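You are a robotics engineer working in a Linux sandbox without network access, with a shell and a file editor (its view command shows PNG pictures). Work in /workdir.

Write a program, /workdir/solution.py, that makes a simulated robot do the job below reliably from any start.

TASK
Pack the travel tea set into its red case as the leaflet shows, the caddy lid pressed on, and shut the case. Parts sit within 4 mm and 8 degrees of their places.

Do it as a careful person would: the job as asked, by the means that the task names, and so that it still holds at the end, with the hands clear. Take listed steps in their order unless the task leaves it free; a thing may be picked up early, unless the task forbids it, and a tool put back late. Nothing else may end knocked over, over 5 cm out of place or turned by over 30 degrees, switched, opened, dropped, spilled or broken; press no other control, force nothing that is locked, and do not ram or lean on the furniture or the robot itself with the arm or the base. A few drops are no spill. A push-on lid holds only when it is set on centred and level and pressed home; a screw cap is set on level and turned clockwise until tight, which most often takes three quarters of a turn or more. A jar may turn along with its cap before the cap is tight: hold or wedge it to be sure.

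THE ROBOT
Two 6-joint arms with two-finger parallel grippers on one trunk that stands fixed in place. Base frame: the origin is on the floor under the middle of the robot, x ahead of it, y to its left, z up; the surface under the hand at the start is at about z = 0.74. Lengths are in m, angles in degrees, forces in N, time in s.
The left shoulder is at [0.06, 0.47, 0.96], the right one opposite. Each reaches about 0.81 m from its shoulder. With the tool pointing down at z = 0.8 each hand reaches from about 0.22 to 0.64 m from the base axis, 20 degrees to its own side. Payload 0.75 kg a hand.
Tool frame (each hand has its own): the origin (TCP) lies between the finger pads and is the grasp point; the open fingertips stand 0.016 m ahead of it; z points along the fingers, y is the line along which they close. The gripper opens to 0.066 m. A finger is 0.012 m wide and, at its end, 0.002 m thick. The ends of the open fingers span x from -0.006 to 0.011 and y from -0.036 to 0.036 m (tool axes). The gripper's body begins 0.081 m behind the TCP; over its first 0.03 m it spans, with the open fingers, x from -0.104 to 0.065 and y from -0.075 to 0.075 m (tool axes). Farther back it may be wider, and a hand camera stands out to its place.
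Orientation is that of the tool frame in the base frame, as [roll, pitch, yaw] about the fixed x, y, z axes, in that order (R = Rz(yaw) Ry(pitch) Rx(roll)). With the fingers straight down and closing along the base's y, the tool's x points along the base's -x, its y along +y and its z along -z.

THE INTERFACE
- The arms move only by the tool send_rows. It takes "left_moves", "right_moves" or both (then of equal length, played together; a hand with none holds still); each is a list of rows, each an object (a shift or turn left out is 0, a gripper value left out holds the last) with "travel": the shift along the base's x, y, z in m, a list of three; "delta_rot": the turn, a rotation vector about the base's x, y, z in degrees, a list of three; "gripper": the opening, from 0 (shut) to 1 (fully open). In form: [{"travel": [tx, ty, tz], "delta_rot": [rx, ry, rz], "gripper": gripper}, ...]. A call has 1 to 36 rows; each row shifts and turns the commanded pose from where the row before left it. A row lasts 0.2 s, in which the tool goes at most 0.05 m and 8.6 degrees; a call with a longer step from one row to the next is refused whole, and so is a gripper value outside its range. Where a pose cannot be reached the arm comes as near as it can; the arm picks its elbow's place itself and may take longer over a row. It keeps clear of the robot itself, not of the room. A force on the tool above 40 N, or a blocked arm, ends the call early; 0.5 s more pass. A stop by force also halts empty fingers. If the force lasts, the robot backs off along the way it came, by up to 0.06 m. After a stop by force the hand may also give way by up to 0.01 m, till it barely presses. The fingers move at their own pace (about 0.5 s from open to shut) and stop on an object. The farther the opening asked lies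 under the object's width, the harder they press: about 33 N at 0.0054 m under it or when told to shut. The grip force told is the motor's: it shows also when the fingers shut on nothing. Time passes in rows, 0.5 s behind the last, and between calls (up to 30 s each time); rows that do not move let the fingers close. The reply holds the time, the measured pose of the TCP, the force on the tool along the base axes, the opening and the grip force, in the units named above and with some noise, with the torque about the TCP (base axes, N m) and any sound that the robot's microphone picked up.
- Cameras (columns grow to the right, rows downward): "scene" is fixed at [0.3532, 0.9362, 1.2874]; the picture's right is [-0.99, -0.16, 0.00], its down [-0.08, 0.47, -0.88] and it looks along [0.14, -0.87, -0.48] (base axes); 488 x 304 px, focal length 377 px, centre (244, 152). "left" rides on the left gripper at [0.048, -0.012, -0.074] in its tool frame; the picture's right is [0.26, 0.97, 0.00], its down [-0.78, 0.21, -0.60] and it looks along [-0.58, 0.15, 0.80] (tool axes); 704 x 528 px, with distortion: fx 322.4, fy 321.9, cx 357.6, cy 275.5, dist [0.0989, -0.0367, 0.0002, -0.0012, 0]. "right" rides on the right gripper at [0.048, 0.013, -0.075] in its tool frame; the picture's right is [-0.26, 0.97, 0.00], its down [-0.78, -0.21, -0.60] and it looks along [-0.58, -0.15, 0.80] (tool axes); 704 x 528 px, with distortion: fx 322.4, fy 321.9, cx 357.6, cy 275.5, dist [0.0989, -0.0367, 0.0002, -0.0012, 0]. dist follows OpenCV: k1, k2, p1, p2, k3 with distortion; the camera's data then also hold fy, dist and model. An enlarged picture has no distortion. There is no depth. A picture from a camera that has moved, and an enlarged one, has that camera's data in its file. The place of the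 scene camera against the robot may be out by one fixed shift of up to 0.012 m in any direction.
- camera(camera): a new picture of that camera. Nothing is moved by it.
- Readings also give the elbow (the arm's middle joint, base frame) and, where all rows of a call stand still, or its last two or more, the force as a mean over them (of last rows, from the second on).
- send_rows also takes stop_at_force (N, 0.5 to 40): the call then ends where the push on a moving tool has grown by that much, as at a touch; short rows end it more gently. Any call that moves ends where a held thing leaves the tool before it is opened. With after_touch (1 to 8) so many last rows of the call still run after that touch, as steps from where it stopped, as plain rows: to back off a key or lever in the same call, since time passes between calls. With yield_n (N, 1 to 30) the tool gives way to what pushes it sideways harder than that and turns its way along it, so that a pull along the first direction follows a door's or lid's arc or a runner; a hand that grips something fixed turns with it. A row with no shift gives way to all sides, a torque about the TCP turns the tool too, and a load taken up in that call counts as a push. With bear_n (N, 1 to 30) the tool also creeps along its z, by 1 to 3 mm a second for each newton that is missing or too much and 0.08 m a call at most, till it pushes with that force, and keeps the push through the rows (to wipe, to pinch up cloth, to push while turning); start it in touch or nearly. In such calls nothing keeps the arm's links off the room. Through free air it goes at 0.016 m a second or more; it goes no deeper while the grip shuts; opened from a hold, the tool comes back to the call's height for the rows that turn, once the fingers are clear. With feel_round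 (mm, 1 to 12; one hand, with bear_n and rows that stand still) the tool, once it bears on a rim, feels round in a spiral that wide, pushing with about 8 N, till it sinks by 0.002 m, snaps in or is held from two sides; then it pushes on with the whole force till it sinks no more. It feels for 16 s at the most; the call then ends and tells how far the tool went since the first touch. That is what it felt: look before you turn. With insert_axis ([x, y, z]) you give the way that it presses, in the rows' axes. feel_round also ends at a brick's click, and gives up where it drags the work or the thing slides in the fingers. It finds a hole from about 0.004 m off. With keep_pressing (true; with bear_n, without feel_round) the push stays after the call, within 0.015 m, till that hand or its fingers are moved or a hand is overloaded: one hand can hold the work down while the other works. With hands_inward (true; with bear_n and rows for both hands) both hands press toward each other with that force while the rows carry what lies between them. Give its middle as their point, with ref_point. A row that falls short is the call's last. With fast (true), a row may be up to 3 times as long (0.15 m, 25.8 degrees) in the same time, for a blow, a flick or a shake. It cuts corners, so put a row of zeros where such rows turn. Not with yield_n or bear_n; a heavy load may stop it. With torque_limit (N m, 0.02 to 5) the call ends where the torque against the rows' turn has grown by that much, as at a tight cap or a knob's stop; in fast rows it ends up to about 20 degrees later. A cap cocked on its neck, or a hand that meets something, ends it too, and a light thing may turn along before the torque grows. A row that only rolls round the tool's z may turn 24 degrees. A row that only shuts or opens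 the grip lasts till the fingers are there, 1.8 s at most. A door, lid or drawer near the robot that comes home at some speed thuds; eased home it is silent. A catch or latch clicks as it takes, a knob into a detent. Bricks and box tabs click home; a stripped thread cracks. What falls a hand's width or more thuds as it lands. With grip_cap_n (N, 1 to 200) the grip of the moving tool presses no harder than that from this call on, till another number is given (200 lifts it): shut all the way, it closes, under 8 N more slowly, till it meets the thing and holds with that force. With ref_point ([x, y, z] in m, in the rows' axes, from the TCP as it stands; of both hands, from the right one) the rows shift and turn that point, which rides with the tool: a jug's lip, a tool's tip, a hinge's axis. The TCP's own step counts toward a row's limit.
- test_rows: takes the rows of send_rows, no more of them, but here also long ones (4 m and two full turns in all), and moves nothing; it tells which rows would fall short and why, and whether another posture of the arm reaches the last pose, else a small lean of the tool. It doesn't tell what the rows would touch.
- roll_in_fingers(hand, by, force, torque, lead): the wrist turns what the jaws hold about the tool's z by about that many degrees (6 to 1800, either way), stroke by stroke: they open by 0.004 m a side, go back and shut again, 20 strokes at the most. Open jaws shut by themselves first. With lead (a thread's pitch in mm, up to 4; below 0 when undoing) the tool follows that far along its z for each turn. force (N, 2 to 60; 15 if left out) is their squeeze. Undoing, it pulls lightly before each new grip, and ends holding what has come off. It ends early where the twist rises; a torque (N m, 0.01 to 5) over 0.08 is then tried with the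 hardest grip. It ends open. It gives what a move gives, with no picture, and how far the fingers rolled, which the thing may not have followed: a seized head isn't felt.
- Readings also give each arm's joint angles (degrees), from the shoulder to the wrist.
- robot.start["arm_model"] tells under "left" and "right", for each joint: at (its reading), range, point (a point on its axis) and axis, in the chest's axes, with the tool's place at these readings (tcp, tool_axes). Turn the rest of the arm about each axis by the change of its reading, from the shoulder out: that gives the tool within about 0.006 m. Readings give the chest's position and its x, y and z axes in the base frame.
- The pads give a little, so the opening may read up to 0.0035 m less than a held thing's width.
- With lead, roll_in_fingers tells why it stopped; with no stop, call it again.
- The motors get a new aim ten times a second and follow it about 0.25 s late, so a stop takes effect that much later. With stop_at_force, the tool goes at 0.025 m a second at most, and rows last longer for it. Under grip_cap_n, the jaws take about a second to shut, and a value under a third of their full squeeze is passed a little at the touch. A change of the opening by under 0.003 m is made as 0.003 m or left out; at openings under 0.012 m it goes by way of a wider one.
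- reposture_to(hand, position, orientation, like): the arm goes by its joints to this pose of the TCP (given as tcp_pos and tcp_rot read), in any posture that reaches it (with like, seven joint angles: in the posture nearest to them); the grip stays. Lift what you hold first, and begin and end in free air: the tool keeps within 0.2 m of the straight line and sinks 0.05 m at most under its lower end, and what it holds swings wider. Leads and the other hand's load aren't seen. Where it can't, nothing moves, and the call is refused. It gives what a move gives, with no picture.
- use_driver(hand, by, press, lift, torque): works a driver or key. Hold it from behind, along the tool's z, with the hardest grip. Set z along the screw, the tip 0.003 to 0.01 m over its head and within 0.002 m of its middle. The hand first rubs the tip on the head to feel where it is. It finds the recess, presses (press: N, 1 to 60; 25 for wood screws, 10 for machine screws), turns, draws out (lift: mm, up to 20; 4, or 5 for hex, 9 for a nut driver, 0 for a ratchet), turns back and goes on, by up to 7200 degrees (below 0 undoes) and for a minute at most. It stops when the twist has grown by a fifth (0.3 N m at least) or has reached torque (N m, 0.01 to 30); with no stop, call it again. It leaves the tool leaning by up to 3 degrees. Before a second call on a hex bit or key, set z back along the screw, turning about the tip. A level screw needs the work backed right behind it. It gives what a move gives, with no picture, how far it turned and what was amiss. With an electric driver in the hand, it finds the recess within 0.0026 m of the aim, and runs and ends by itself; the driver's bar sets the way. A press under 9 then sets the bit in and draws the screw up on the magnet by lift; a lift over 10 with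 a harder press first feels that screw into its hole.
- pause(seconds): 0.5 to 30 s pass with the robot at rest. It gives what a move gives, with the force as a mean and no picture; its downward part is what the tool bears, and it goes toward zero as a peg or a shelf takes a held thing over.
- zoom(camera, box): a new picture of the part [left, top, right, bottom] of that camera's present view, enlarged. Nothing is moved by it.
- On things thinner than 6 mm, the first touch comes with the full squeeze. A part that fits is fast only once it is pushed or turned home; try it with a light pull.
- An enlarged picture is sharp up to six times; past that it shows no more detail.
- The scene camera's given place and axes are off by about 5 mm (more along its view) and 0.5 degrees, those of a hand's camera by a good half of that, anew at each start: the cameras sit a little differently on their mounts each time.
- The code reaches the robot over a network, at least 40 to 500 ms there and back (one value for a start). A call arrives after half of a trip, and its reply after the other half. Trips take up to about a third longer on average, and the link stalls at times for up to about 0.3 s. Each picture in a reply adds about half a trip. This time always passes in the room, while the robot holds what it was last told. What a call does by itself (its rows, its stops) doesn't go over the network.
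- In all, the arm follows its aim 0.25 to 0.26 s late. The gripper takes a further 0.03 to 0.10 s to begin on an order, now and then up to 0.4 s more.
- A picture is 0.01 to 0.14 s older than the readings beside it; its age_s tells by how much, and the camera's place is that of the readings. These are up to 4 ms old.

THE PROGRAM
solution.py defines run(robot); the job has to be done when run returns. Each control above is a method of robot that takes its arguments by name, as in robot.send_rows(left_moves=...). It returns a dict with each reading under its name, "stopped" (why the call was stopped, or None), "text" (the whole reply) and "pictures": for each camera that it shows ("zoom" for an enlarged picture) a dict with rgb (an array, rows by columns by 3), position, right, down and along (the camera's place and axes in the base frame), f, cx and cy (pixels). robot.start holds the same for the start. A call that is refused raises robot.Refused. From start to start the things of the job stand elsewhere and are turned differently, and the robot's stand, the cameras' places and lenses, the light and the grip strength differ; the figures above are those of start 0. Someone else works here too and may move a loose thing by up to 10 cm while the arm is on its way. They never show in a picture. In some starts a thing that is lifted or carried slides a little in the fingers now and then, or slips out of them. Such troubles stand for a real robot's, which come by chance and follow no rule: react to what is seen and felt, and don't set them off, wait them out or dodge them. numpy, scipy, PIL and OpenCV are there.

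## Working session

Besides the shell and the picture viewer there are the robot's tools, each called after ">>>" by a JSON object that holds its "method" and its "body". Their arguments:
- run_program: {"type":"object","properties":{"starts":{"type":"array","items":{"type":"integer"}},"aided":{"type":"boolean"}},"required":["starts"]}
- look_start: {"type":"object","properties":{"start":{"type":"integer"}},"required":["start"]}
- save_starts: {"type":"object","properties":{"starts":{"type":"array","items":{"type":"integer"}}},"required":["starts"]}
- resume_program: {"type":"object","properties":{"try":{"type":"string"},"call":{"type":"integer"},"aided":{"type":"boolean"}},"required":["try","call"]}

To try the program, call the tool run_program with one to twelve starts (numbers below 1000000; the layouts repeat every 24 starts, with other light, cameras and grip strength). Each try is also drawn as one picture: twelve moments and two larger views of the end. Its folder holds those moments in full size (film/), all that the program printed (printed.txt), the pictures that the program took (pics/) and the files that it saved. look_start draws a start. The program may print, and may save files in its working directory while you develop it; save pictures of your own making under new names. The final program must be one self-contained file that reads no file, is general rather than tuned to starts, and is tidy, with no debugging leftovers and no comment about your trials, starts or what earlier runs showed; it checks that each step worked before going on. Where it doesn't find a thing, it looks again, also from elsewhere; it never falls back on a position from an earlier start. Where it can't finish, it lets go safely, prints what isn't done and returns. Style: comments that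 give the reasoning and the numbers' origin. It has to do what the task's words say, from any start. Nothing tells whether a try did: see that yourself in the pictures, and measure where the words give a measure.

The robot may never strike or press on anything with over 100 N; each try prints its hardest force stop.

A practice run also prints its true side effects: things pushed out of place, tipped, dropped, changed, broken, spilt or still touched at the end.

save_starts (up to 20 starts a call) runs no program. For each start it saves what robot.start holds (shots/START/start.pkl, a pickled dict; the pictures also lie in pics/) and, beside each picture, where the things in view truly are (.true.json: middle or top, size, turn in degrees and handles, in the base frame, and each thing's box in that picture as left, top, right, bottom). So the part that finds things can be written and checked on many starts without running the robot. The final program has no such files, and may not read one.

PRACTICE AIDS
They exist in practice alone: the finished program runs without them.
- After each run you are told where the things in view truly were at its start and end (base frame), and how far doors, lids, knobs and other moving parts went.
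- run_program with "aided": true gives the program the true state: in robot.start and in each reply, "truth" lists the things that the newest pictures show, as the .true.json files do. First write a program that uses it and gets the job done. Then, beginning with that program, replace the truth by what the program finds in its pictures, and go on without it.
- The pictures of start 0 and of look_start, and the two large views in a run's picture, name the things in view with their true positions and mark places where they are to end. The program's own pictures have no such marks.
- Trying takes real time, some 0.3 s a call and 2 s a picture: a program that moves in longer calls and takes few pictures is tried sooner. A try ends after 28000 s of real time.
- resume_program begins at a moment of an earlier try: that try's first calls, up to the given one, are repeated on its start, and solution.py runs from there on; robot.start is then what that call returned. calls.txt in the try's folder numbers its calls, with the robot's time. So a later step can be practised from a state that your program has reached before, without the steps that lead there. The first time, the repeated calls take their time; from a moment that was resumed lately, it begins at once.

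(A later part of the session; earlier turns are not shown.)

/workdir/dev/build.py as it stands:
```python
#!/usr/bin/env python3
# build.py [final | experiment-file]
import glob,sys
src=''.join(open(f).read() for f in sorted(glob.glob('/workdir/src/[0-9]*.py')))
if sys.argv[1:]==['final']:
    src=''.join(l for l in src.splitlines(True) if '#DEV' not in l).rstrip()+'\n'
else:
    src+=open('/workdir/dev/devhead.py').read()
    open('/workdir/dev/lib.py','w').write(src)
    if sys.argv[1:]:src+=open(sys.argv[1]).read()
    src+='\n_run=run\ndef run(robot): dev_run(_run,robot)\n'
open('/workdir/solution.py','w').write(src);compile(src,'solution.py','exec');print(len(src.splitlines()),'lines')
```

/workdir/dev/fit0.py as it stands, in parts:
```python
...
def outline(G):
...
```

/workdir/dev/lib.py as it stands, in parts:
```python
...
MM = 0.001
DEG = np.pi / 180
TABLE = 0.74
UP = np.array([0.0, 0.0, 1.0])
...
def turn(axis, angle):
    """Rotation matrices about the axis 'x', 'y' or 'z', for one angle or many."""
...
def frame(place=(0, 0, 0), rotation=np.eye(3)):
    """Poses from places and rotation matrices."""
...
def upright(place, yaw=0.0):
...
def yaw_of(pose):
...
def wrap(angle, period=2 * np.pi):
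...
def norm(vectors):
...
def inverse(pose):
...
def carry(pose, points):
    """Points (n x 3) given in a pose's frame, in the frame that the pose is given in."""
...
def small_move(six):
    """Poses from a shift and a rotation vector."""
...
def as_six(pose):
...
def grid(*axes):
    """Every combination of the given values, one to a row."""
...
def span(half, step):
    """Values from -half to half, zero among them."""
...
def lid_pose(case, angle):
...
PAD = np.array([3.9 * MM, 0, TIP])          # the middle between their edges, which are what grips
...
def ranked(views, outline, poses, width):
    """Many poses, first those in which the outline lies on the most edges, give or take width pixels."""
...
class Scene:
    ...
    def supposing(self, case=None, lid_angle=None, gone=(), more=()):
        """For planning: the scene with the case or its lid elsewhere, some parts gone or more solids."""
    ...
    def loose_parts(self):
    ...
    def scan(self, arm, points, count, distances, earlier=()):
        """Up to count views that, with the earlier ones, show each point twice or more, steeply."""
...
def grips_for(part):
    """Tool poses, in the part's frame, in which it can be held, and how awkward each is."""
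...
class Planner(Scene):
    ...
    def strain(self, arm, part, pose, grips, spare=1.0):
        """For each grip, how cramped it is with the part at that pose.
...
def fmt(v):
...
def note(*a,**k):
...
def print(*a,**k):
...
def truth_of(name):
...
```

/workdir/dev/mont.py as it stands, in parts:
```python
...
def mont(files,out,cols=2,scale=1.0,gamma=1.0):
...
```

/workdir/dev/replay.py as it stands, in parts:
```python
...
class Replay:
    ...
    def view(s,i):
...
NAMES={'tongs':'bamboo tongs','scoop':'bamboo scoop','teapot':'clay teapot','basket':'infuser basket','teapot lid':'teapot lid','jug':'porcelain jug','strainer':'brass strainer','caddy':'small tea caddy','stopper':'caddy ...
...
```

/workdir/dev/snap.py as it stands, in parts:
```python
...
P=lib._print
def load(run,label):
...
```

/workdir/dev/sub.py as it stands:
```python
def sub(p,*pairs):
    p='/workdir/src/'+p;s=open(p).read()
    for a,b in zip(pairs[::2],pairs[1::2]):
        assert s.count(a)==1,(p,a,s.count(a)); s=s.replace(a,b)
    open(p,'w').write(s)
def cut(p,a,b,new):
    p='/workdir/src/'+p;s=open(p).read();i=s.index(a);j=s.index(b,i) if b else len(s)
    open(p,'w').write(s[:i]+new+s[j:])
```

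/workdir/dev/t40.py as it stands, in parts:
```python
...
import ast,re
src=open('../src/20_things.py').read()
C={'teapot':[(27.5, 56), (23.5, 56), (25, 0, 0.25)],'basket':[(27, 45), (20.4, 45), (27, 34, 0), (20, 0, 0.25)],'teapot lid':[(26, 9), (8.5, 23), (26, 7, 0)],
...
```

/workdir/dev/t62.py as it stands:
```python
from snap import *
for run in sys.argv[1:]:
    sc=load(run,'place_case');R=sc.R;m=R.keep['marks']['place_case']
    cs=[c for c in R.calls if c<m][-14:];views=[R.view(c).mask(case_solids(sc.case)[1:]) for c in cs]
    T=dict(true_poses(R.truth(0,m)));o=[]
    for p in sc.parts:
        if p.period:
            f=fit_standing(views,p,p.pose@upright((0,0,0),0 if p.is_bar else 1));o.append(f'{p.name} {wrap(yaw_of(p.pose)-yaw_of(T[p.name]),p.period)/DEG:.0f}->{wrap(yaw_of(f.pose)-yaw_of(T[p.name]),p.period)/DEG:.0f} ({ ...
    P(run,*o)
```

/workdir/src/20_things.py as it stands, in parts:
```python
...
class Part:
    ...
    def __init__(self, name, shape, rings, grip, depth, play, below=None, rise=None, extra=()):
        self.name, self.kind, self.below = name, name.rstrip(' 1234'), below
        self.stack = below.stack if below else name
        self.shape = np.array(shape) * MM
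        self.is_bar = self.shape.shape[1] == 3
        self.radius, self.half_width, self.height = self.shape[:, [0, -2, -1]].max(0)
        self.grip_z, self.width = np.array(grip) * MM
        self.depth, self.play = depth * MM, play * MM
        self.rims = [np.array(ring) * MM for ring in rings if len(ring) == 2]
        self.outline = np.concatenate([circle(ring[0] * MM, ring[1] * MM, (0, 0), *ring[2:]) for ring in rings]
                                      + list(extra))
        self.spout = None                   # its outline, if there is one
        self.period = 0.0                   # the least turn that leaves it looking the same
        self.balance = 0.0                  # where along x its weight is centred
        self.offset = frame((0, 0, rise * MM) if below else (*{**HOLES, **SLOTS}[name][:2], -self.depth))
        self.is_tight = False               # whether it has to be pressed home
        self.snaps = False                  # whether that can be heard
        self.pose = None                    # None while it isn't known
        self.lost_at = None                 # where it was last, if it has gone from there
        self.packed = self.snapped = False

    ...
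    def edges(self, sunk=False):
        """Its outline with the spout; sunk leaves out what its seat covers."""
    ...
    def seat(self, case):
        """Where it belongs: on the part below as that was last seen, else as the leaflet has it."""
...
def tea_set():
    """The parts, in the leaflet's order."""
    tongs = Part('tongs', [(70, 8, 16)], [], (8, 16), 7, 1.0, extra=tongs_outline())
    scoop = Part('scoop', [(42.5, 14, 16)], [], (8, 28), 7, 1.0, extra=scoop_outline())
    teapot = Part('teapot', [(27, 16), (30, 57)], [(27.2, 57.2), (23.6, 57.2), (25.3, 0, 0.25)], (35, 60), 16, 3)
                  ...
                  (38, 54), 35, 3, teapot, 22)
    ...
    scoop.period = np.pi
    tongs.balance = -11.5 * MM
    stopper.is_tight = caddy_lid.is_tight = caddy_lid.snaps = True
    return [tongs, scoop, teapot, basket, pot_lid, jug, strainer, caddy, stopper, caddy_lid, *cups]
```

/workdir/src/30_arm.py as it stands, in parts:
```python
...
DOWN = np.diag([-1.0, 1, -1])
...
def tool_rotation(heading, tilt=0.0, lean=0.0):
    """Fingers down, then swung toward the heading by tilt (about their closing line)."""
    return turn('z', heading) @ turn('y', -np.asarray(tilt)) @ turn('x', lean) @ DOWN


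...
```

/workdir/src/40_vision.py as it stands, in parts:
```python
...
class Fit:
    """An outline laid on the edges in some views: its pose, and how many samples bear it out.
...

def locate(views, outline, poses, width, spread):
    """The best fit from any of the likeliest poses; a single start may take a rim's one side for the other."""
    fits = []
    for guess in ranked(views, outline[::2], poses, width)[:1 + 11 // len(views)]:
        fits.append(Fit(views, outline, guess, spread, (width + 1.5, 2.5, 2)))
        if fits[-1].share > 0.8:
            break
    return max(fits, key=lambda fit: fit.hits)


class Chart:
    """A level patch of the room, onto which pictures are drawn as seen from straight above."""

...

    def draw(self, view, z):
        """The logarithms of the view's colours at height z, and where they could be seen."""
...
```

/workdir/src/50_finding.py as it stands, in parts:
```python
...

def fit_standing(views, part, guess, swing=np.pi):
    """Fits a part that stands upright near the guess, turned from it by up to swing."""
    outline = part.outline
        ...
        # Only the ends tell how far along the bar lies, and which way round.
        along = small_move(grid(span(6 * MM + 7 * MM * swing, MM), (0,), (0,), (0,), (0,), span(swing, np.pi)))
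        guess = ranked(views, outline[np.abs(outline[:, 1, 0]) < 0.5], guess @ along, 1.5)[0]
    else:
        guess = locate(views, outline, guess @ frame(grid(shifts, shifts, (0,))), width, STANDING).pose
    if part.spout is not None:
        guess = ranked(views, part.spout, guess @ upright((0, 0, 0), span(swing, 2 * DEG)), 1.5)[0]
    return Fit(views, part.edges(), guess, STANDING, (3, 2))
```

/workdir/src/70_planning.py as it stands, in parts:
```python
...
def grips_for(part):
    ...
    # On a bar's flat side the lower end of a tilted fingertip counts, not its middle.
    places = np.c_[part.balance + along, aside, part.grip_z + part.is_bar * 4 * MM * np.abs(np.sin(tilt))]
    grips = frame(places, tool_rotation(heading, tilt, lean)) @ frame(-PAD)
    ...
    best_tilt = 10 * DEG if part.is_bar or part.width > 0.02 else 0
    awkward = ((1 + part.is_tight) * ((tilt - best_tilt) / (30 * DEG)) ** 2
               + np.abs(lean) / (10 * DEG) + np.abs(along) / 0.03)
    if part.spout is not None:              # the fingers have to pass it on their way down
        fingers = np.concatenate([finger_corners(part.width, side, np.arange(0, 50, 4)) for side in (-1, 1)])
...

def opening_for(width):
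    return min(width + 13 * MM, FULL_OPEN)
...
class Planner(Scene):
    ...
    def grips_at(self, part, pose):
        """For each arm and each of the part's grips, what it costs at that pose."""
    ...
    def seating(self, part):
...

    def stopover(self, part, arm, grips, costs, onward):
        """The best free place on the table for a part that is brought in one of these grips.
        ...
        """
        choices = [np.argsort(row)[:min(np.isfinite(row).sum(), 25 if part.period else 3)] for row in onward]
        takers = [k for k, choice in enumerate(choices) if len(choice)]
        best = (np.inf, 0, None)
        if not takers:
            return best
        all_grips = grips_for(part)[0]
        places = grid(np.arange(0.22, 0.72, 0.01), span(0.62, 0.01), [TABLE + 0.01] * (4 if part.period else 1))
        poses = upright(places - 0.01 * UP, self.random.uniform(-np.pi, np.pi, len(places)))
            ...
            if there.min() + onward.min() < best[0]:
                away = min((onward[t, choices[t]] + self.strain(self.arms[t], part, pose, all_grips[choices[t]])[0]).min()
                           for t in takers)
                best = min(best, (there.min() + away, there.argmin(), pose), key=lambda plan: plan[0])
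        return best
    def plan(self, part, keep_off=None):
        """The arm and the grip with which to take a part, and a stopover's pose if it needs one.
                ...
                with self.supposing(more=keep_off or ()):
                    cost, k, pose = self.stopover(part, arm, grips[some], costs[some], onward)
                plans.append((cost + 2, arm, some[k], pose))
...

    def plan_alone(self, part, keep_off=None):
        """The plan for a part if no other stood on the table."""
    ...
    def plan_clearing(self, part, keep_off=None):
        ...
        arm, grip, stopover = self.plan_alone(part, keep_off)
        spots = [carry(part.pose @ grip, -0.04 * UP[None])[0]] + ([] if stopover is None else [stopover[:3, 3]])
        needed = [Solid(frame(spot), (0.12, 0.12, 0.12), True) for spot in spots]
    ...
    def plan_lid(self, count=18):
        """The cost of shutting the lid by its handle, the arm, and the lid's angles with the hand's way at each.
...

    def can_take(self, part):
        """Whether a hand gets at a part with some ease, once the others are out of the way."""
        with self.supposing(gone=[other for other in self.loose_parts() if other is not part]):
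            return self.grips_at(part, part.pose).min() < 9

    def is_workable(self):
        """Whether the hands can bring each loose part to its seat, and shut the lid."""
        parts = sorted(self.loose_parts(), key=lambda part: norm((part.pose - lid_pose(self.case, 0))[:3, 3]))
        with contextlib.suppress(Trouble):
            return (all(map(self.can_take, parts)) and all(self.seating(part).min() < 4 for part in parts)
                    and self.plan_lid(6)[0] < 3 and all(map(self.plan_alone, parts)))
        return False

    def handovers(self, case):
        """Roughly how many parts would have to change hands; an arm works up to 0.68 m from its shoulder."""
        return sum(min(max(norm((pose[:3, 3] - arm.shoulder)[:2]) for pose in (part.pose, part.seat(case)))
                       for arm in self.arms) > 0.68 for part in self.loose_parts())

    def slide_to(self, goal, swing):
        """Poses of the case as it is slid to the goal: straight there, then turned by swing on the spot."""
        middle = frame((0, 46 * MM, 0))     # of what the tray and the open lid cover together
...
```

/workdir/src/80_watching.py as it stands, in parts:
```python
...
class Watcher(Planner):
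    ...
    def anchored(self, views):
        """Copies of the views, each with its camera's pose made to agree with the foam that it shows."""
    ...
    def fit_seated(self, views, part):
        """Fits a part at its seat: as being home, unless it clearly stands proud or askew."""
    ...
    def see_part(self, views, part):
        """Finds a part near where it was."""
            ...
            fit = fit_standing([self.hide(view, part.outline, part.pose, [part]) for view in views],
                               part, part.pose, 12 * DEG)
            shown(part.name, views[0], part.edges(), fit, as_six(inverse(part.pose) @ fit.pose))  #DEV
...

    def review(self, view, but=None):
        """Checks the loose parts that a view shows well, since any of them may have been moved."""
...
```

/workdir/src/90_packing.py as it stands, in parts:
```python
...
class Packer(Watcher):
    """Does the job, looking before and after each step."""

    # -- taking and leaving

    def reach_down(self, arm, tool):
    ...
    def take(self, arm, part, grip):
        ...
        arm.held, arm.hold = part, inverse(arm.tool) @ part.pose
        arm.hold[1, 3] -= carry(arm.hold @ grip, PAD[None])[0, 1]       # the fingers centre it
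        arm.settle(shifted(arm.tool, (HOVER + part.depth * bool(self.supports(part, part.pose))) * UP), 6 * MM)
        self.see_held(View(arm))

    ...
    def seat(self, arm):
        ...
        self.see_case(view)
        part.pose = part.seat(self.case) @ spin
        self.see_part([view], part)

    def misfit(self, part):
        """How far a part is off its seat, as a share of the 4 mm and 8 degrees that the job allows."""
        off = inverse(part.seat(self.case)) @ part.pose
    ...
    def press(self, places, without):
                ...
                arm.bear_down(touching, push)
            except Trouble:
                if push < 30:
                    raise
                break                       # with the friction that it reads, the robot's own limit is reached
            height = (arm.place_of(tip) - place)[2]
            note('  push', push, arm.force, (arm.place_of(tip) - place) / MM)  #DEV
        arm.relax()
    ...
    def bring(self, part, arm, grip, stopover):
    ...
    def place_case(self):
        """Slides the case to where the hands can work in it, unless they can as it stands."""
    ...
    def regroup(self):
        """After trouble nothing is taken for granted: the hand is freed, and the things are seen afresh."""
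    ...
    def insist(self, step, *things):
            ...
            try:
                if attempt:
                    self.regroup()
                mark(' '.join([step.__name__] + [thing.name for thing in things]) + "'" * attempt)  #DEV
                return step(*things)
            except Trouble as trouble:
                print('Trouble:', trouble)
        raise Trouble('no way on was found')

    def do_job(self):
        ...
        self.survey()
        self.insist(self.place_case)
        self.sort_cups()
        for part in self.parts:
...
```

```bash
cd /workdir/dev && cat > t64.py <<'EOF'
# held part relative to case: believed minus true, at each aim; and the last lowering offsets
from snap import *
import collections
E=collections.defaultdict(list)
for run in sys.argv[2:]:
    R=Replay(run);F=R.keep['fits'];lows=R.keep['low']
    for k,(c,label,pts,pose,hits,share) in enumerate(F[:-1]):
        if label=='held' and F[k+1][0]==c and F[k+1][1]=='case':
            a=next(a for a in R.keep['snap'][c]['arms'] if a['held'] is not None);part=R.scene.parts[a['held']]
            bel=inverse(F[k+1][3])@pose@frame(-PAD)@a['hold']@frame(part.height/2*UP)
            T=R.log[c][2].get('truth',[]);tc=[t for t in T if t['name']=='tea case'];tp=[t for t in T if t['name']==NAMES[part.kind]]
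            if not tc or not tp or part.kind not in sys.argv[1]:continue
            tru=carry(inverse(upright((*tc[0]['centre'][:2],.77),tc[0]['yaw']*DEG)),np.array([tp[0]['centre']]))[0]
            Rc=F[k+1][3][:3,:3];L=[l for n,l in lows if n>c][:3]
            nxt=next(f for f in F[k+2:] if f[1] in('held',part.name));nc=[f for f in F if f[0]==nxt[0] and f[1]=='case'];last=[f for f in F if f[0]==nxt[0] and f[1]==nxt[1]][-1]
            P(run[9:],c+1,part.name,'err',fmt(((bel[:3,3]-tru)/MM).round(1)),'low',*[fmt((-l[-1]@Rc/MM).round(1)) for l in L[:3 if nxt[1]!='held' else 2]],'RETRY' if nxt[1]=='held' else fmt((as_six(inverse(nc[0][3]@part.offset)@last[3])[:3]/MM).round(1)))
EOF
python3 t64.py tongs,scoop 022_start{1,3,4,7,9,14} 023_start{0,5,6,8,10,12}
```

```text
Traceback (most recent call last):
  File "/workdir/dev/t64.py", line 6, in <module>
    R=Replay(run);F=R.keep['fits'];lows=R.keep['low']
                                        ~~~~~~^^^^^^^
KeyError: 'low'
```

```bash
cd /workdir/dev && python3 t64.py tongs,scoop 022_start{3,4,7,9} 023_start{0,5,6,8,10,12}
```

```text
3 92 tongs err [-0.2,-1.3,-1.6] low [0.6,0.2,0.4] [-0.2,-0.9,-0.9] [0.1,-0.4,3.2] [1.,-0.6,-2.7]
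3 232 scoop err [0.1,0.2,0.2] low [-0.4,-0.1,-0.] [0.2,-1.2,-0.2] [-0.4,-0.4,1.] [1.1,-0.3,0.2]
4 89 tongs err [0.2,-0.3,-1.3] low [-0.2,0.2,0.2] [1.,-0.2,1.9] RETRY
4 105 tongs err [0.4,-0.7,-1.6] low [-0.5,0.2,-0.2] [0.,0.8,-1.4] [0.5,0.9,0.7] [0.4,1.2,-1.5]
4 146 scoop err [0.3,-1.5,-0.4] low [0.3,0.3,-0.5] [0.7,0.1,-0.4] [0.4,0.4,4.1] [1.4,-0.3,0.1]
7 121 tongs err [0.4,-0.4,-1.] low [-0.6,0.,-0.3] [0.3,-1.2,0.1] [1.1,-0.5,3.4] [0.1,0.6,0.2]
7 158 scoop err [0.4,-0.2,-0.4] low [-0.9,1.2,0.3] [1.5,-1.2,-1.7] [1.,-0.5,0.4] [0.4,0.9,0.6]
9 104 tongs err [-0.3,-2.,0.6] low [-0.,1.2,-0.6] [0.2,1.1,3.6] RETRY
9 120 tongs err [-0.5,-1.2,0.9] low [0.1,0.9,-0.1] [-0.6,-0.8,-1.] [-0.1,-0.2,3.1] [-0.2,-0.2,1.]
9 155 scoop err [0.2,-0.5,-0.5] low [-0.1,-0.,-0.9] [0.4,-1.1,-0.6] [-0.4,0.1,0.5] [1.4,-1.,-0.2]
9 996 tongs err [-4.3,-0.4,-2.1] low [0.9,0.2,-1.] [0.4,0.,-0.5] [-2.1,1.3,0.6] [1.4,0.1,2.8]
0 114 tongs err [-0.2,-0.6,-2.1] low [0.6,0.2,-1.8] [0.6,0.4,0.4] [0.5,0.4,0.7] [0.1,-0.3,0.]
0 151 scoop err [-0.3,1.,0.3] low [-0.2,0.2,-0.4] [-0.1,0.3,-0.4] [-0.5,0.1,1.] [-0.7,-0.6,0.]
5 177 tongs err [0.1,-0.7,-1.8] low [2.,1.5,0.3] [-0.6,-0.7,-0.3] [-0.1,-0.4,-0.] [-1.5,-0.3,-0.]
5 211 scoop err [0.2,0.2,-0.4] low [-0.4,-0.8,-1.9] [0.3,-0.2,-0.6] [-1.4,2.2,1.] [-0.8,1.1,0.1]
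6 92 tongs err [-3.,0.2,-1.3] low [-0.5,-0.,-2.6] [0.3,-0.2,-2.4] [0.3,-0.1,2.6] [3.9,-0.,4.5]
6 124 tongs err [-2.3,-0.3,-0.5] low [-1.1,-0.2,-2.2] [-0.2,-0.1,-0.6] [0.4,0.4,3.9] [4.6,3.1,4.1]
6 157 tongs err [-0.3,0.1,-0.9] low [0.3,-0.3,-0.2] [0.3,0.3,-0.3] [1.,0.9,2.5] [0.6,0.3,-0.]
6 248 scoop err [2.,-0.6,1.] low [0.2,-0.3,-1.1] [0.7,-0.1,-0.3] [-0.8,1.7,4.] [0.7,0.3,4.8]
6 281 scoop err [-0.4,-0.7,0.1] low [-0.,0.1,-0.7] [0.9,-0.9,0.2] [0.7,-0.4,1.6] [0.2,1.5,0.1]
8 123 tongs err [0.4,-0.3,-0.5] low [-0.8,0.8,-0.3] [1.8,-0.6,5.7] RETRY
8 134 tongs err [0.2,-0.9,-0.2] low [-0.4,0.7,0.2] [-0.1,-0.3,-1.1] [1.3,0.5,0.8] [0.8,0.8,-0.]
8 251 scoop err [-0.4,-0.4,-0.7] low [-0.4,1.4,-0.] [-0.9,-1.5,0.4] [-0.7,1.2,0.3] [1.8,1.7,0.1]
10 122 tongs err [0.2,-0.3,-0.1] low [-0.,-0.4,-0.8] [0.9,0.4,3.6] RETRY
10 135 tongs err [0.1,-0.7,-0.2] low [-0.4,-0.1,-1.8] [-0.5,-0.3,-1.5] [1.5,1.5,1.6] [0.3,0.2,0.]
10 172 scoop err [0.,-0.7,-0.2] low [0.1,0.2,-0.1] [0.9,-1.8,-1.7] [-0.7,0.5,0.7] [1.2,-0.3,0.1]
12 122 tongs err [1.2,-1.,-0.7] low [-0.9,-0.1,-1.4] [1.1,0.9,0.2] [2.,1.3,1.2] [1.2,0.3,-0.]
12 163 scoop err [0.4,0.3,-0.2] low [0.4,0.,-1.7] [-0.6,0.3,0.3] [-1.,0.4,4.2] [2.4,-3.6,-0.8]
12 195 scoop err [0.5,0.2,0.6] low [-0.2,0.8,-0.2] [-0.7,-2.1,-1.] [-0.4,-1.8,1.4] [-0.5,-2.2,-0.]
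```

```bash
cd /workdir/dev && python3 show.py 023_start6 3 0.66 86 89 92 124 243 248
```

```text
(no output)
```

View /workdir/dev/m.png

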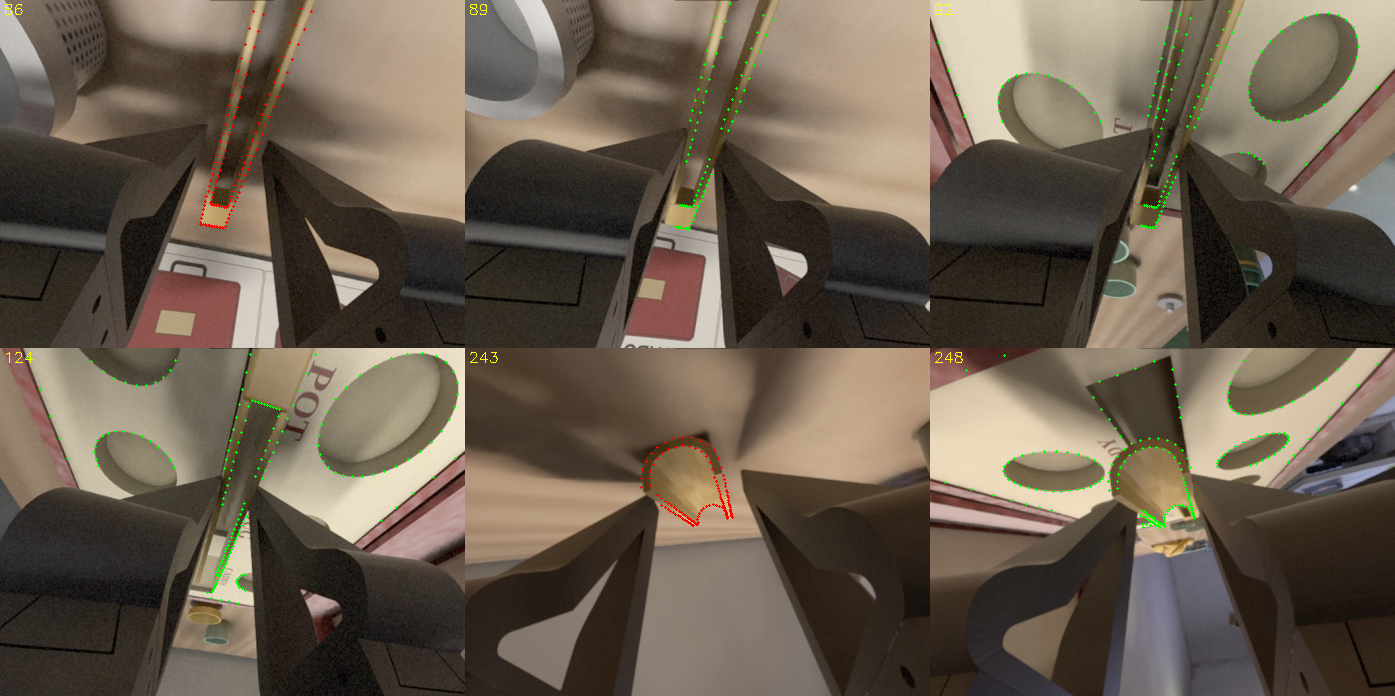

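```bash
cd /workdir && cat > /tmp/e1.py <<'EOF'
import sys;sys.path.insert(0,'/workdir/dev')
from sub import *
sub('30_arm.py',
'''    """Fingers down, then swung toward the heading by tilt (about their closing line)."""
    return turn('z', heading) @ turn('y', -np.asarray(tilt)) @ turn('x', lean) @ DOWN''',
'''    """Fingers down, swung toward the heading by tilt (about their closing line), then sideways by lean."""
    return turn('z', heading) @ turn('x', lean) @ turn('y', -np.asarray(tilt)) @ DOWN''')
sub('20_things.py',
"        self.balance = 0.0                  # where along x its weight is centred\n","",
"    tongs.balance = -11.5 * MM\n","")
sub('70_planning.py',
"np.c_[part.balance + along, aside,","np.c_[along, aside,",
'''    awkward = ((1 + part.is_tight) * ((tilt - best_tilt) / (30 * DEG)) ** 2
               + np.abs(lean) / (10 * DEG) + np.abs(along) / 0.03)
''','''    # The picture ends 43 mm from the fingers; only with both ends in it can a bar be placed lengthwise.
    unseen = np.maximum(part.radius + np.cos(heading) * along - 43 * MM, 0)
    awkward = ((1 + part.is_tight) * ((tilt - best_tilt) / (30 * DEG)) ** 2
               + np.abs(lean) / (10 * DEG) + np.abs(along) / 0.08 + np.minimum(unseen / 0.02, 1.3))
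''',
'''def opening_for(width):''','''def settled(part, grips):
    """The grips as they are once the part is lifted: it rolls until it lies flat against the fingers."""
    lean = np.arcsin(grips[:, 2, 1])
    roll = np.clip(lean, -7 * DEG, 7 * DEG) * (part.kind == 'scoop') - lean     # the slant of the scoop's wall
    rotations = Rotation.from_rotvec(np.cross(grips[:, :3, 1], UP) * (roll / np.cos(lean))[:, None]).as_matrix()
    return frame(carry(grips, PAD[None])[:, 0], rotations @ grips[:, :3, :3]) @ frame(-PAD)


def opening_for(width):''',
"self.stopover(part, arm, grips[some], costs[some], onward)","self.stopover(part, arm, settled(part, grips[some]), costs[some], onward)")
sub('90_packing.py',
'''       # the fingers centre it
''','''       # the fingers centre it
        arm.hold = inverse(settled(part, inverse(arm.hold)[None])[0])
''',
'''        part.pose = part.seat(self.case) @ spin
        self.see_part([view], part)
''','''        part.pose = part.seat(self.case) @ spin
        self.see_part([view], part)
        if part.spout is not None:
            self.see_spout(part)
''')
sub('50_finding.py',
'''def fit_standing(views, part, guess, swing=np.pi):
    """Fits a part that stands upright near the guess, turned from it by up to swing."""''',
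'''def turned_to_spout(views, part, pose):
    return ranked(views, part.spout, pose @ upright((0, 0, 0), np.arange(360) * DEG), 1.5)[0]


def fit_standing(views, part, guess, afresh=True):
    """Fits a part that stands upright near the guess; afresh, it may be any way round."""''',
'''        along = small_move(grid(span(6 * MM + 7 * MM * swing, MM), (0,), (0,), (0,), (0,), span(swing, np.pi)))''',
'''        along = small_move(grid(span(28 if afresh else 8, 1) * MM, (0,), (0,), (0,), (0,), (0, afresh * np.pi)))''',
'''    if part.spout is not None:
        guess = ranked(views, part.spout, guess @ upright((0, 0, 0), span(swing, 2 * DEG)), 1.5)[0]
''','''    if afresh and part.spout is not None:
        guess = turned_to_spout(views, part, guess)
''')
sub('80_watching.py',"part, part.pose, 12 * DEG)","part, part.pose, afresh=False)",
'''    def review(self''','''    def see_spout(self, part):
        """Finds which way a seated part's spout points, from above, where it stands out from the foam."""
        views = self.anchored(self.scan(self.busy, carry(part.pose, part.edges(sunk=True)[::4, 0]), 2, (0.14, 0.22)))
        if views:
            self.see_part(views, part)
            part.pose = turned_to_spout(views, part, part.pose)
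            note('spout', wrap(yaw_of(part.pose) - yaw_of(self.case)) / DEG, yaw_of(part.pose) / DEG, [t['yaw'] for t in truth_of(part.name)])  #DEV

    def review(self''')
EOF
python3 /tmp/e1.py; python3 dev/build.py; cd dev; cat > t65.py <<'EOF'
# re-run inspect offline
from snap import *
for run in sys.argv[1:]:
    sc=load(run,'inspect');R=sc.R;m=R.keep['marks']['inspect']
    views=sc.anchored([R.view(c) for c in [c for c in R.calls if c>=m][:3]]);o=[]
    for part in {p.stack:p for p in sc.parts}.values():
        f=sc.fit_seated(views,part);part.pose=f.pose;o.append(f'{part.name[:3]} {f.share:.2f}/{sc.misfit(part):.2f}')
    P(run,*o)
EOF
python3 t65.py 023_start{0,5,6,8,10,12}; python3 t52.py 023_start{2,6,8,11} | cut -c1-200 | tail -30
```

```text
2316 lines
023_start0 ton 0.67/0.38 sco 0.78/0.18 tea 0.37/0.71 str 0.75/0.22 cad 0.91/0.18 cup 0.66/0.40 cup 0.72/0.33 cup 0.79/0.25 cup 0.81/0.21
023_start5 ton 0.68/0.19 sco 0.69/0.47 tea 0.66/0.22 str 0.81/0.17 cad 0.92/0.21 cup 0.67/0.28 cup 0.68/0.27 cup 0.78/0.27 cup 0.93/0.43
023_start6 ton 0.72/0.42 sco 0.65/0.42 tea 0.63/0.47 str 0.89/0.20 cad 0.90/0.04 cup 0.72/0.22 cup 0.77/0.09 cup 0.78/0.30 cup 0.93/0.12
023_start8 ton 0.67/0.46 sco 0.78/0.64 tea 0.71/0.64 str 0.79/0.15 cad 0.93/0.59 cup 0.64/0.29 cup 0.67/0.11 cup 0.74/0.42 cup 0.75/0.33
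023_start10 ton 0.68/0.37 sco 0.65/0.30 tea 0.60/0.31 str 0.80/0.10 cad 0.91/0.16 cup 0.58/0.46 cup 0.61/0.37 cup 0.63/0.36 cup 0.65/0.11
023_start12 ton 0.71/0.38 sco 0.80/0.56 tea 0.70/0.14 str 0.83/0.21 cad 0.90/0.08 cup 0.59/0.18 cup 0.65/0.37 cup 0.79/0.44 cup 0.79/0.28
023_start2 0 FAIL there is no place for the case at which all can be reached
023_start6 46 tongsL-5, scoop>R19/-21, scoopR15, teapotR45, basketL20, teapot lidR-45, jugL25, strainerR25, caddyR45, stopperL-40, caddy lidR15, cup 1L10, cup 2L10, cup 3R10, cup 4R-0, lid0.6
023_start8 40 tongs>L10/15, tongsL20, scoop>R18/-26, scoopR10, teapotR10, basketL25, teapot lidR15, jug>L10, jugR15, strainerR35, caddyR30, stopper>L-0, stopperR10, caddy lidR10, cup 1L10, cup 2L30, c
023_start11 140 tongs>L19/-21, tongsL-5, scoopR10, teapotR20, basketL10, teapot lidR20, jugL35, strainerR5, cup 2>L5, FAIL neither hand can move the caddy from where it is
```

```bash
cd /workdir && cat dev/t52.py; cat > /tmp/e1.py <<'EOF'
import sys;sys.path.insert(0,'/workdir/dev')
from sub import *
cut('40_vision.py',"def locate(","class Chart",'''def locate(views, outline, poses, width, spread):
    """The best fit from any of the likeliest poses; a single start may take a rim's one side for the other."""
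    fits, guesses = [], ranked(views, outline[::2], poses, width)[:200]
    while len(guesses) and len(fits) < 3 + 9 // len(views) and not (fits and fits[-1].share > 0.8):
        fits.append(Fit(views, outline, guesses[0], spread, (width + 1.5, 2.5, 2)))
        points = carry(guesses, outline[::8, 0])
        guesses = guesses[norm(points - points[0]).max(1) > 1.6 * MM]       # closer ones would end the same
    return max(fits, key=lambda fit: fit.hits)


''')
EOF
python3 /tmp/e1.py; python3 dev/build.py; cd dev; python3 t65.py 023_start{0,8}; python3 t62.py 023_start{0,2,6};  cat > /tmp/t.py <<'EOF'
import sys;sys.path.insert(0,'/workdir/dev')
from snap import *
from mont import mont
sc=load('023_start11','place_case');im=draw(sc)
mont([im,cv2.imread('/workdir/runs/023_start11/pics/000_scene.png')],'/workdir/dev/m.png',2)
EOF
python3 /tmp/t.py
```

```text
# dry planning of the whole job from a survey snapshot: t52.py RUN...
from snap import *
def bring(sc,part,arm,grip,via):
    e=Rotation.from_matrix(grip[:3,:3]@DOWN).as_euler('ZYX',degrees=True)
    OUT.append(f"{part.name}{'>' if via is not None else ''}{arm.side[0].upper()}{-e[1]:.0f}"+(f"/{e[2]:.0f}" if abs(e[2])>1 else ''))
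    part.pose=part.seat(sc.case) if via is None else via;sc.busy=arm
def stroke(sc,path):
    k=sc.plan_stroke(path)[3];sc.put_case(path[k-1]);OUT.append(f'STROKE{k}{fmt(sc.case[:2,3])}');return path[k:]
def press_home(sc,part):sc.plan_push(carry(part.pose,part.height*UP[None]),[part]);part.snapped=part.snaps
Packer.bring,Packer.stroke,Packer.press_home=bring,stroke,press_home
for run in sys.argv[1:]:
    OUT=[];sc=load(run,'place_case');t0=time.time()
    try:
        sc.place_case();sc.sort_cups()
        for p in sc.parts:sc.pack(p)
        OUT.append('lid%.1f'%sc.plan_lid()[0])
    except Trouble as t:OUT.append('FAIL '+str(t))
    P(run,round(time.time()-t0),', '.join(OUT))
2316 lines
023_start0 ton 0.67/0.38 sco 0.78/0.18 tea 0.61/0.34 str 0.77/0.22 cad 0.91/0.18 cup 0.68/0.40 cup 0.72/0.33 cup 0.78/0.25 cup 0.81/0.21
023_start8 ton 0.67/0.45 sco 0.78/0.64 tea 0.71/0.64 str 0.79/0.15 cad 0.93/0.59 cup 0.65/0.29 cup 0.67/0.11 cup 0.74/0.42 cup 0.75/0.33
023_start0 tongs 0->0 (0.66) scoop -0->-0 (0.70) teapot 2->3 (0.39) jug 0->0 (0.68)
023_start2 tongs 0->0 (0.72) scoop 0->0 (0.58) teapot 1->0 (0.66) jug 1->1 (0.75)
023_start6 tongs -0->-0 (0.85) scoop 0->0 (0.61) teapot 1->0 (0.60) jug 0->0 (0.69)
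```

View /workdir/dev/m.png

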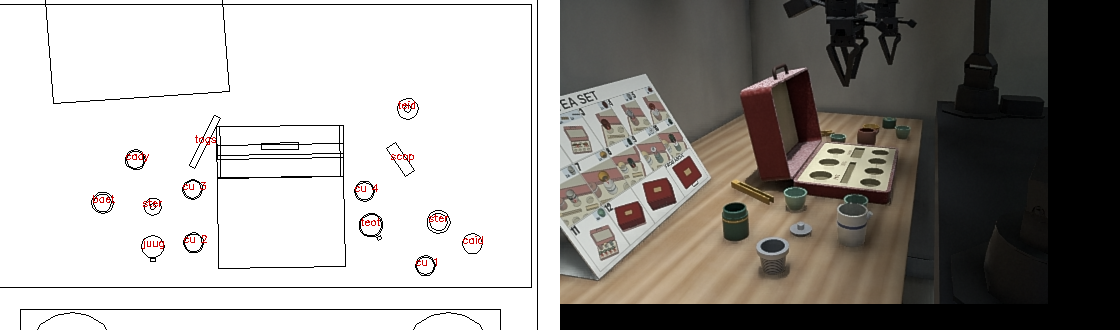

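```bash
cd /workdir && cat > /tmp/e1.py <<'EOF'
import sys;sys.path.insert(0,'/workdir/dev')
from sub import *
cut('70_planning.py',"    def plan_alone(","        spots = [carry",'''    def alone(self, part):
        """For planning: the scene with no other part on the table."""
        return self.supposing(gone=[other for other in self.loose_parts() if other is not part])

    def plan_clearing(self, part, keep_off=None):
        """For a part that others hinder: the one to set aside first, and the plan for that."""
        with self.alone(part):
            arm, grip, stopover = self.plan(part, keep_off)
''')
cut('70_planning.py',"    def can_take(","    def handovers(",'''    def can_take(self, part):
        """Whether a hand gets at a part with some ease, once the others are out of the way."""
        with self.alone(part):
            return self.grips_at(part, part.pose).min() < 9

    def can_pack(self, part):
        """Whether the hands can bring a part to its seat, once those before it are in theirs."""
        earlier = [other for other in self.loose_parts() if self.parts.index(other) < self.parts.index(part)]
        with self.alone(part), contextlib.suppress(Trouble):
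            for other in earlier:
                other.pose = other.seat(self.case)
            return self.seating(part).min() < 4 and bool(self.plan(part))
        return False

    def is_workable(self):
        """Whether the hands can pack each loose part and shut the lid; those by the lid are the likeliest to fail."""
        parts = sorted(self.loose_parts(), key=lambda part: norm((part.pose - lid_pose(self.case, 0))[:3, 3]))
        return all(map(self.can_take, parts)) and self.plan_lid(6)[0] < 3 and all(map(self.can_pack, parts))

''')
sub('90_packing.py',
'''            except Trouble:
                self.bring(*self.plan_clearing(part, keep_off))
''','''            except Trouble:
                if keep_off or self.can_pack(part):
                    self.bring(*self.plan_clearing(part, keep_off))
                else:
                    self.place_case()
''',
'''    """Does the job, looking before and after each step."""
''','''    """Does the job, looking before and after each step."""

    unsure = False                          # whether there has been trouble since things were last seen
''',
'''                if attempt:
                    self.regroup()
''','''                if self.unsure:
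                    self.regroup()
                self.unsure = False
''',
'''                print('Trouble:', trouble)
''','''                print('Trouble:', trouble)
                self.unsure = True
''',
'''        self.insist(self.place_case)
''','''        with contextlib.suppress(Trouble):  # it is tried again when a part can't be packed otherwise
            self.insist(self.place_case)
''')
EOF
python3 /tmp/e1.py; python3 dev/build.py; cd dev; (python3 t52.py 023_start{11,0,5} > /tmp/o1 &  python3 t52.py 022_start{1,14} 023_start12 > /tmp/o2; wait; cat /tmp/o1 /tmp/o2)
```

```text
2330 lines
023_start11 109 tongs>L19/-21, tongsL-5, scoopR10, teapotR20, basketL10, teapot lidR20, jugL35, strainerR5, FAIL neither hand can move the caddy from where it is
023_start0 69 STROKE6[0.4,-0.08], tongsL-0, scoopR10, teapotR-15, basketL15, teapot lidR-35, jugL30, strainerR10, caddyR40, stopperL-45, caddy lidR10, cup 1L10, cup 2L10, cup 3R-0, cup 4R-0, lid0.4
023_start5 100 teapot>R10, cup 1>L10, STROKE10[0.42,-0.], tongsL5, scoopR5, teapotR40, basketL10, teapot lidR-35, jugL15, strainerR20, caddyL30, stopperL-30, caddy lidR10, cup 1L10, cup 2L10, cup 3R40, cup 4R5, lid0.5
022_start1 76 basket>L50, STROKE7[0.42,-0.22], tongsL40, scoopR15, teapotR10, basketR15, cup 3>R20, teapot lidR55, jug>L10, jugR10, strainerR5, caddy>L10, caddyR15, stopper>L30, stopperR5, caddy lidR10, cup 1L25, cup 2R30, cup 3R5, cup 4R5, lid0.4
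022_start14 108 teapot>R10, basket>L10, caddy>L5, cup 3>L5, cup 4>R40, STROKE36[0.42,-0.06], tongsL10, scoopR5, teapotR30, basketL15, teapot lidR25, jugL30, strainerR10, caddy>L5, caddyR10, stopperL-45, caddy lidR5, cup 1L5, cup 2L5, cup 3R10, cup 4R-0, lid0.4
023_start12 109 tongs>L15, tongsL5, scoopR-0, teapotR20, basketL10, teapot lidR20, jugL25, strainerR10, cup 2>L5, caddy>L10, caddyR20, stopperL-40, caddy lidR10, cup 1L5, cup 2L5, cup 3R40, cup 4R10, lid0.4
```

```bash
cd /workdir/dev && cat > /tmp/t.py <<'EOF'
import sys;sys.path.insert(0,'/workdir/dev')
from snap import *
sc=load('023_start11','place_case')
for p in sc.parts[:7]:p.pose=p.seat(sc.case);p.packed=True
part=sc.parts[7];on=sc.seating(part);P(fmt(on[0]),fmt(on[1]));G=grips_for(part)[0]
with sc.alone(part):
  for x in np.arange(.42,.2,-.03):
    P(round(x,2),*[f"{(on[0]+sc.strain(sc.arms[0],part,upright((x,y,TABLE)),G)[0]).min():5.1f}({(on[0]+sc.strain(sc.arms[0],part,upright((x,y,TABLE)),G)[0]).argmin()*5-45})" for y in np.arange(.14,.26,.02)])
EOF
python3 /tmp/t.py
```

```text
[3.51,2.96,2.46,2.02,1.53,1.12,0.76,0.47,0.26,0.12,0.04,0.01,0.04,0.12,0.39,0.67,0.95,1.29,1.68,2.12,2.62] [inf,inf,inf,inf,inf,inf,inf,inf,inf,inf,inf,inf,inf,inf,inf,inf,inf,inf,inf,inf,inf]
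0.42   3.7(40)   3.8(50)   inf(-45)   inf(-45)   inf(-45)   inf(-45)
0.39   1.7(35)   2.0(40)   2.9(45)   inf(-45)   inf(-45)   inf(-45)
0.36   1.1(35)   1.6(40)   2.3(40)   3.3(45)   inf(-45)   inf(-45)
0.33   0.8(30)   1.2(35)   1.7(40)   2.5(45)   3.9(50)   inf(-45)
0.3   0.5(25)   0.9(30)   1.4(35)   2.1(40)   3.0(45)   inf(-45)
0.27   0.4(20)   0.8(30)   1.3(30)   2.0(40)   3.0(45)   4.5(55)
0.24   0.6(25)   1.0(25)   1.9(35)   2.9(45)   inf(-45)   inf(-45)
0.21   2.7(40)   3.5(45)   inf(-45)   inf(-45)   inf(-45)   inf(-45)
```

```bash
cd /workdir && cat > /tmp/e1.py <<'EOF'
import sys;sys.path.insert(0,'/workdir/dev')
from sub import *
sub('70_planning.py',
'''        choices = [np.argsort(row)[:min(np.isfinite(row).sum(), 25 if part.period else 3)] for row in onward]
        takers = [k for k, choice in enumerate(choices) if len(choice)]
        best = (np.inf, 0, None)
        if not takers:
            return best
        all_grips = grips_for(part)[0]
''','''        takers = np.flatnonzero(np.isfinite(onward).any(1))
        best = (np.inf, 0, None)
        if len(takers) == 0:
            return best
''',
'''                away = min((onward[t, choices[t]] + self.strain(self.arms[t], part, pose, all_grips[choices[t]])[0]).min()
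                           for t in takers)
''','''                away = min(self.retaking(self.arms[t], part, pose, onward[t]) for t in takers)
''',
'''    def stopover(self''','''    def retaking(self, arm, part, pose, costs):
        """About the least that it costs to take a part from a pose, if its grips have these costs besides."""
        order = np.argsort(costs)[:np.isfinite(costs).sum()]
        for some in (order[:25], order[::3]) if part.period else (order[:3], order):
            least = np.min(costs[some] + self.strain(arm, part, pose, grips_for(part)[0][some])[0])
            if np.isfinite(least):
                break
        return least

    def stopover(self''')
EOF
python3 /tmp/e1.py; python3 dev/build.py; cd dev; (python3 t52.py 023_start{11,0} > /tmp/o1 &  python3 t52.py 023_start{8,12} > /tmp/o2; wait; cat /tmp/o1 /tmp/o2)
```

```text
2336 lines
023_start11 50 tongs>L19/-21, tongsL-5, scoopR10, teapotR20, basketL10, teapot lidR20, jugL35, strainerR5, caddy>L10, caddyR25, stopperL40, caddy lidR-0, cup 1L10, cup 2L10, cup 3R10, cup 4R-5, lid0.4
023_start0 83 STROKE6[0.4,-0.08], tongsL-0, scoopR10, teapotR-15, basketL15, teapot lidR-35, jugL30, strainerR10, caddyR40, stopper>L-0, stopperR25, caddy lidR10, cup 1L10, cup 2L10, cup 3R-0, cup 4R-0, lid0.4
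023_start8 59 tongs>L10/15, tongsL20, scoop>R18/-26, scoopR10, teapotR10, basketL25, teapot lidR15, jug>L10, jugR15, strainerR35, caddyR30, stopper>L-0, stopperR15, caddy lidR10, cup 1L10, cup 2L30, cup 3R10, cup 4R10, lid0.4
023_start12 50 tongs>L15, tongsL5, scoopR-0, teapotR20, basketL10, teapot lidR20, jugL25, strainerR10, caddy>L10, caddyR40, stopperL-40, caddy lidR10, cup 1L5, cup 2L5, cup 3R40, cup 4R10, lid0.4
```

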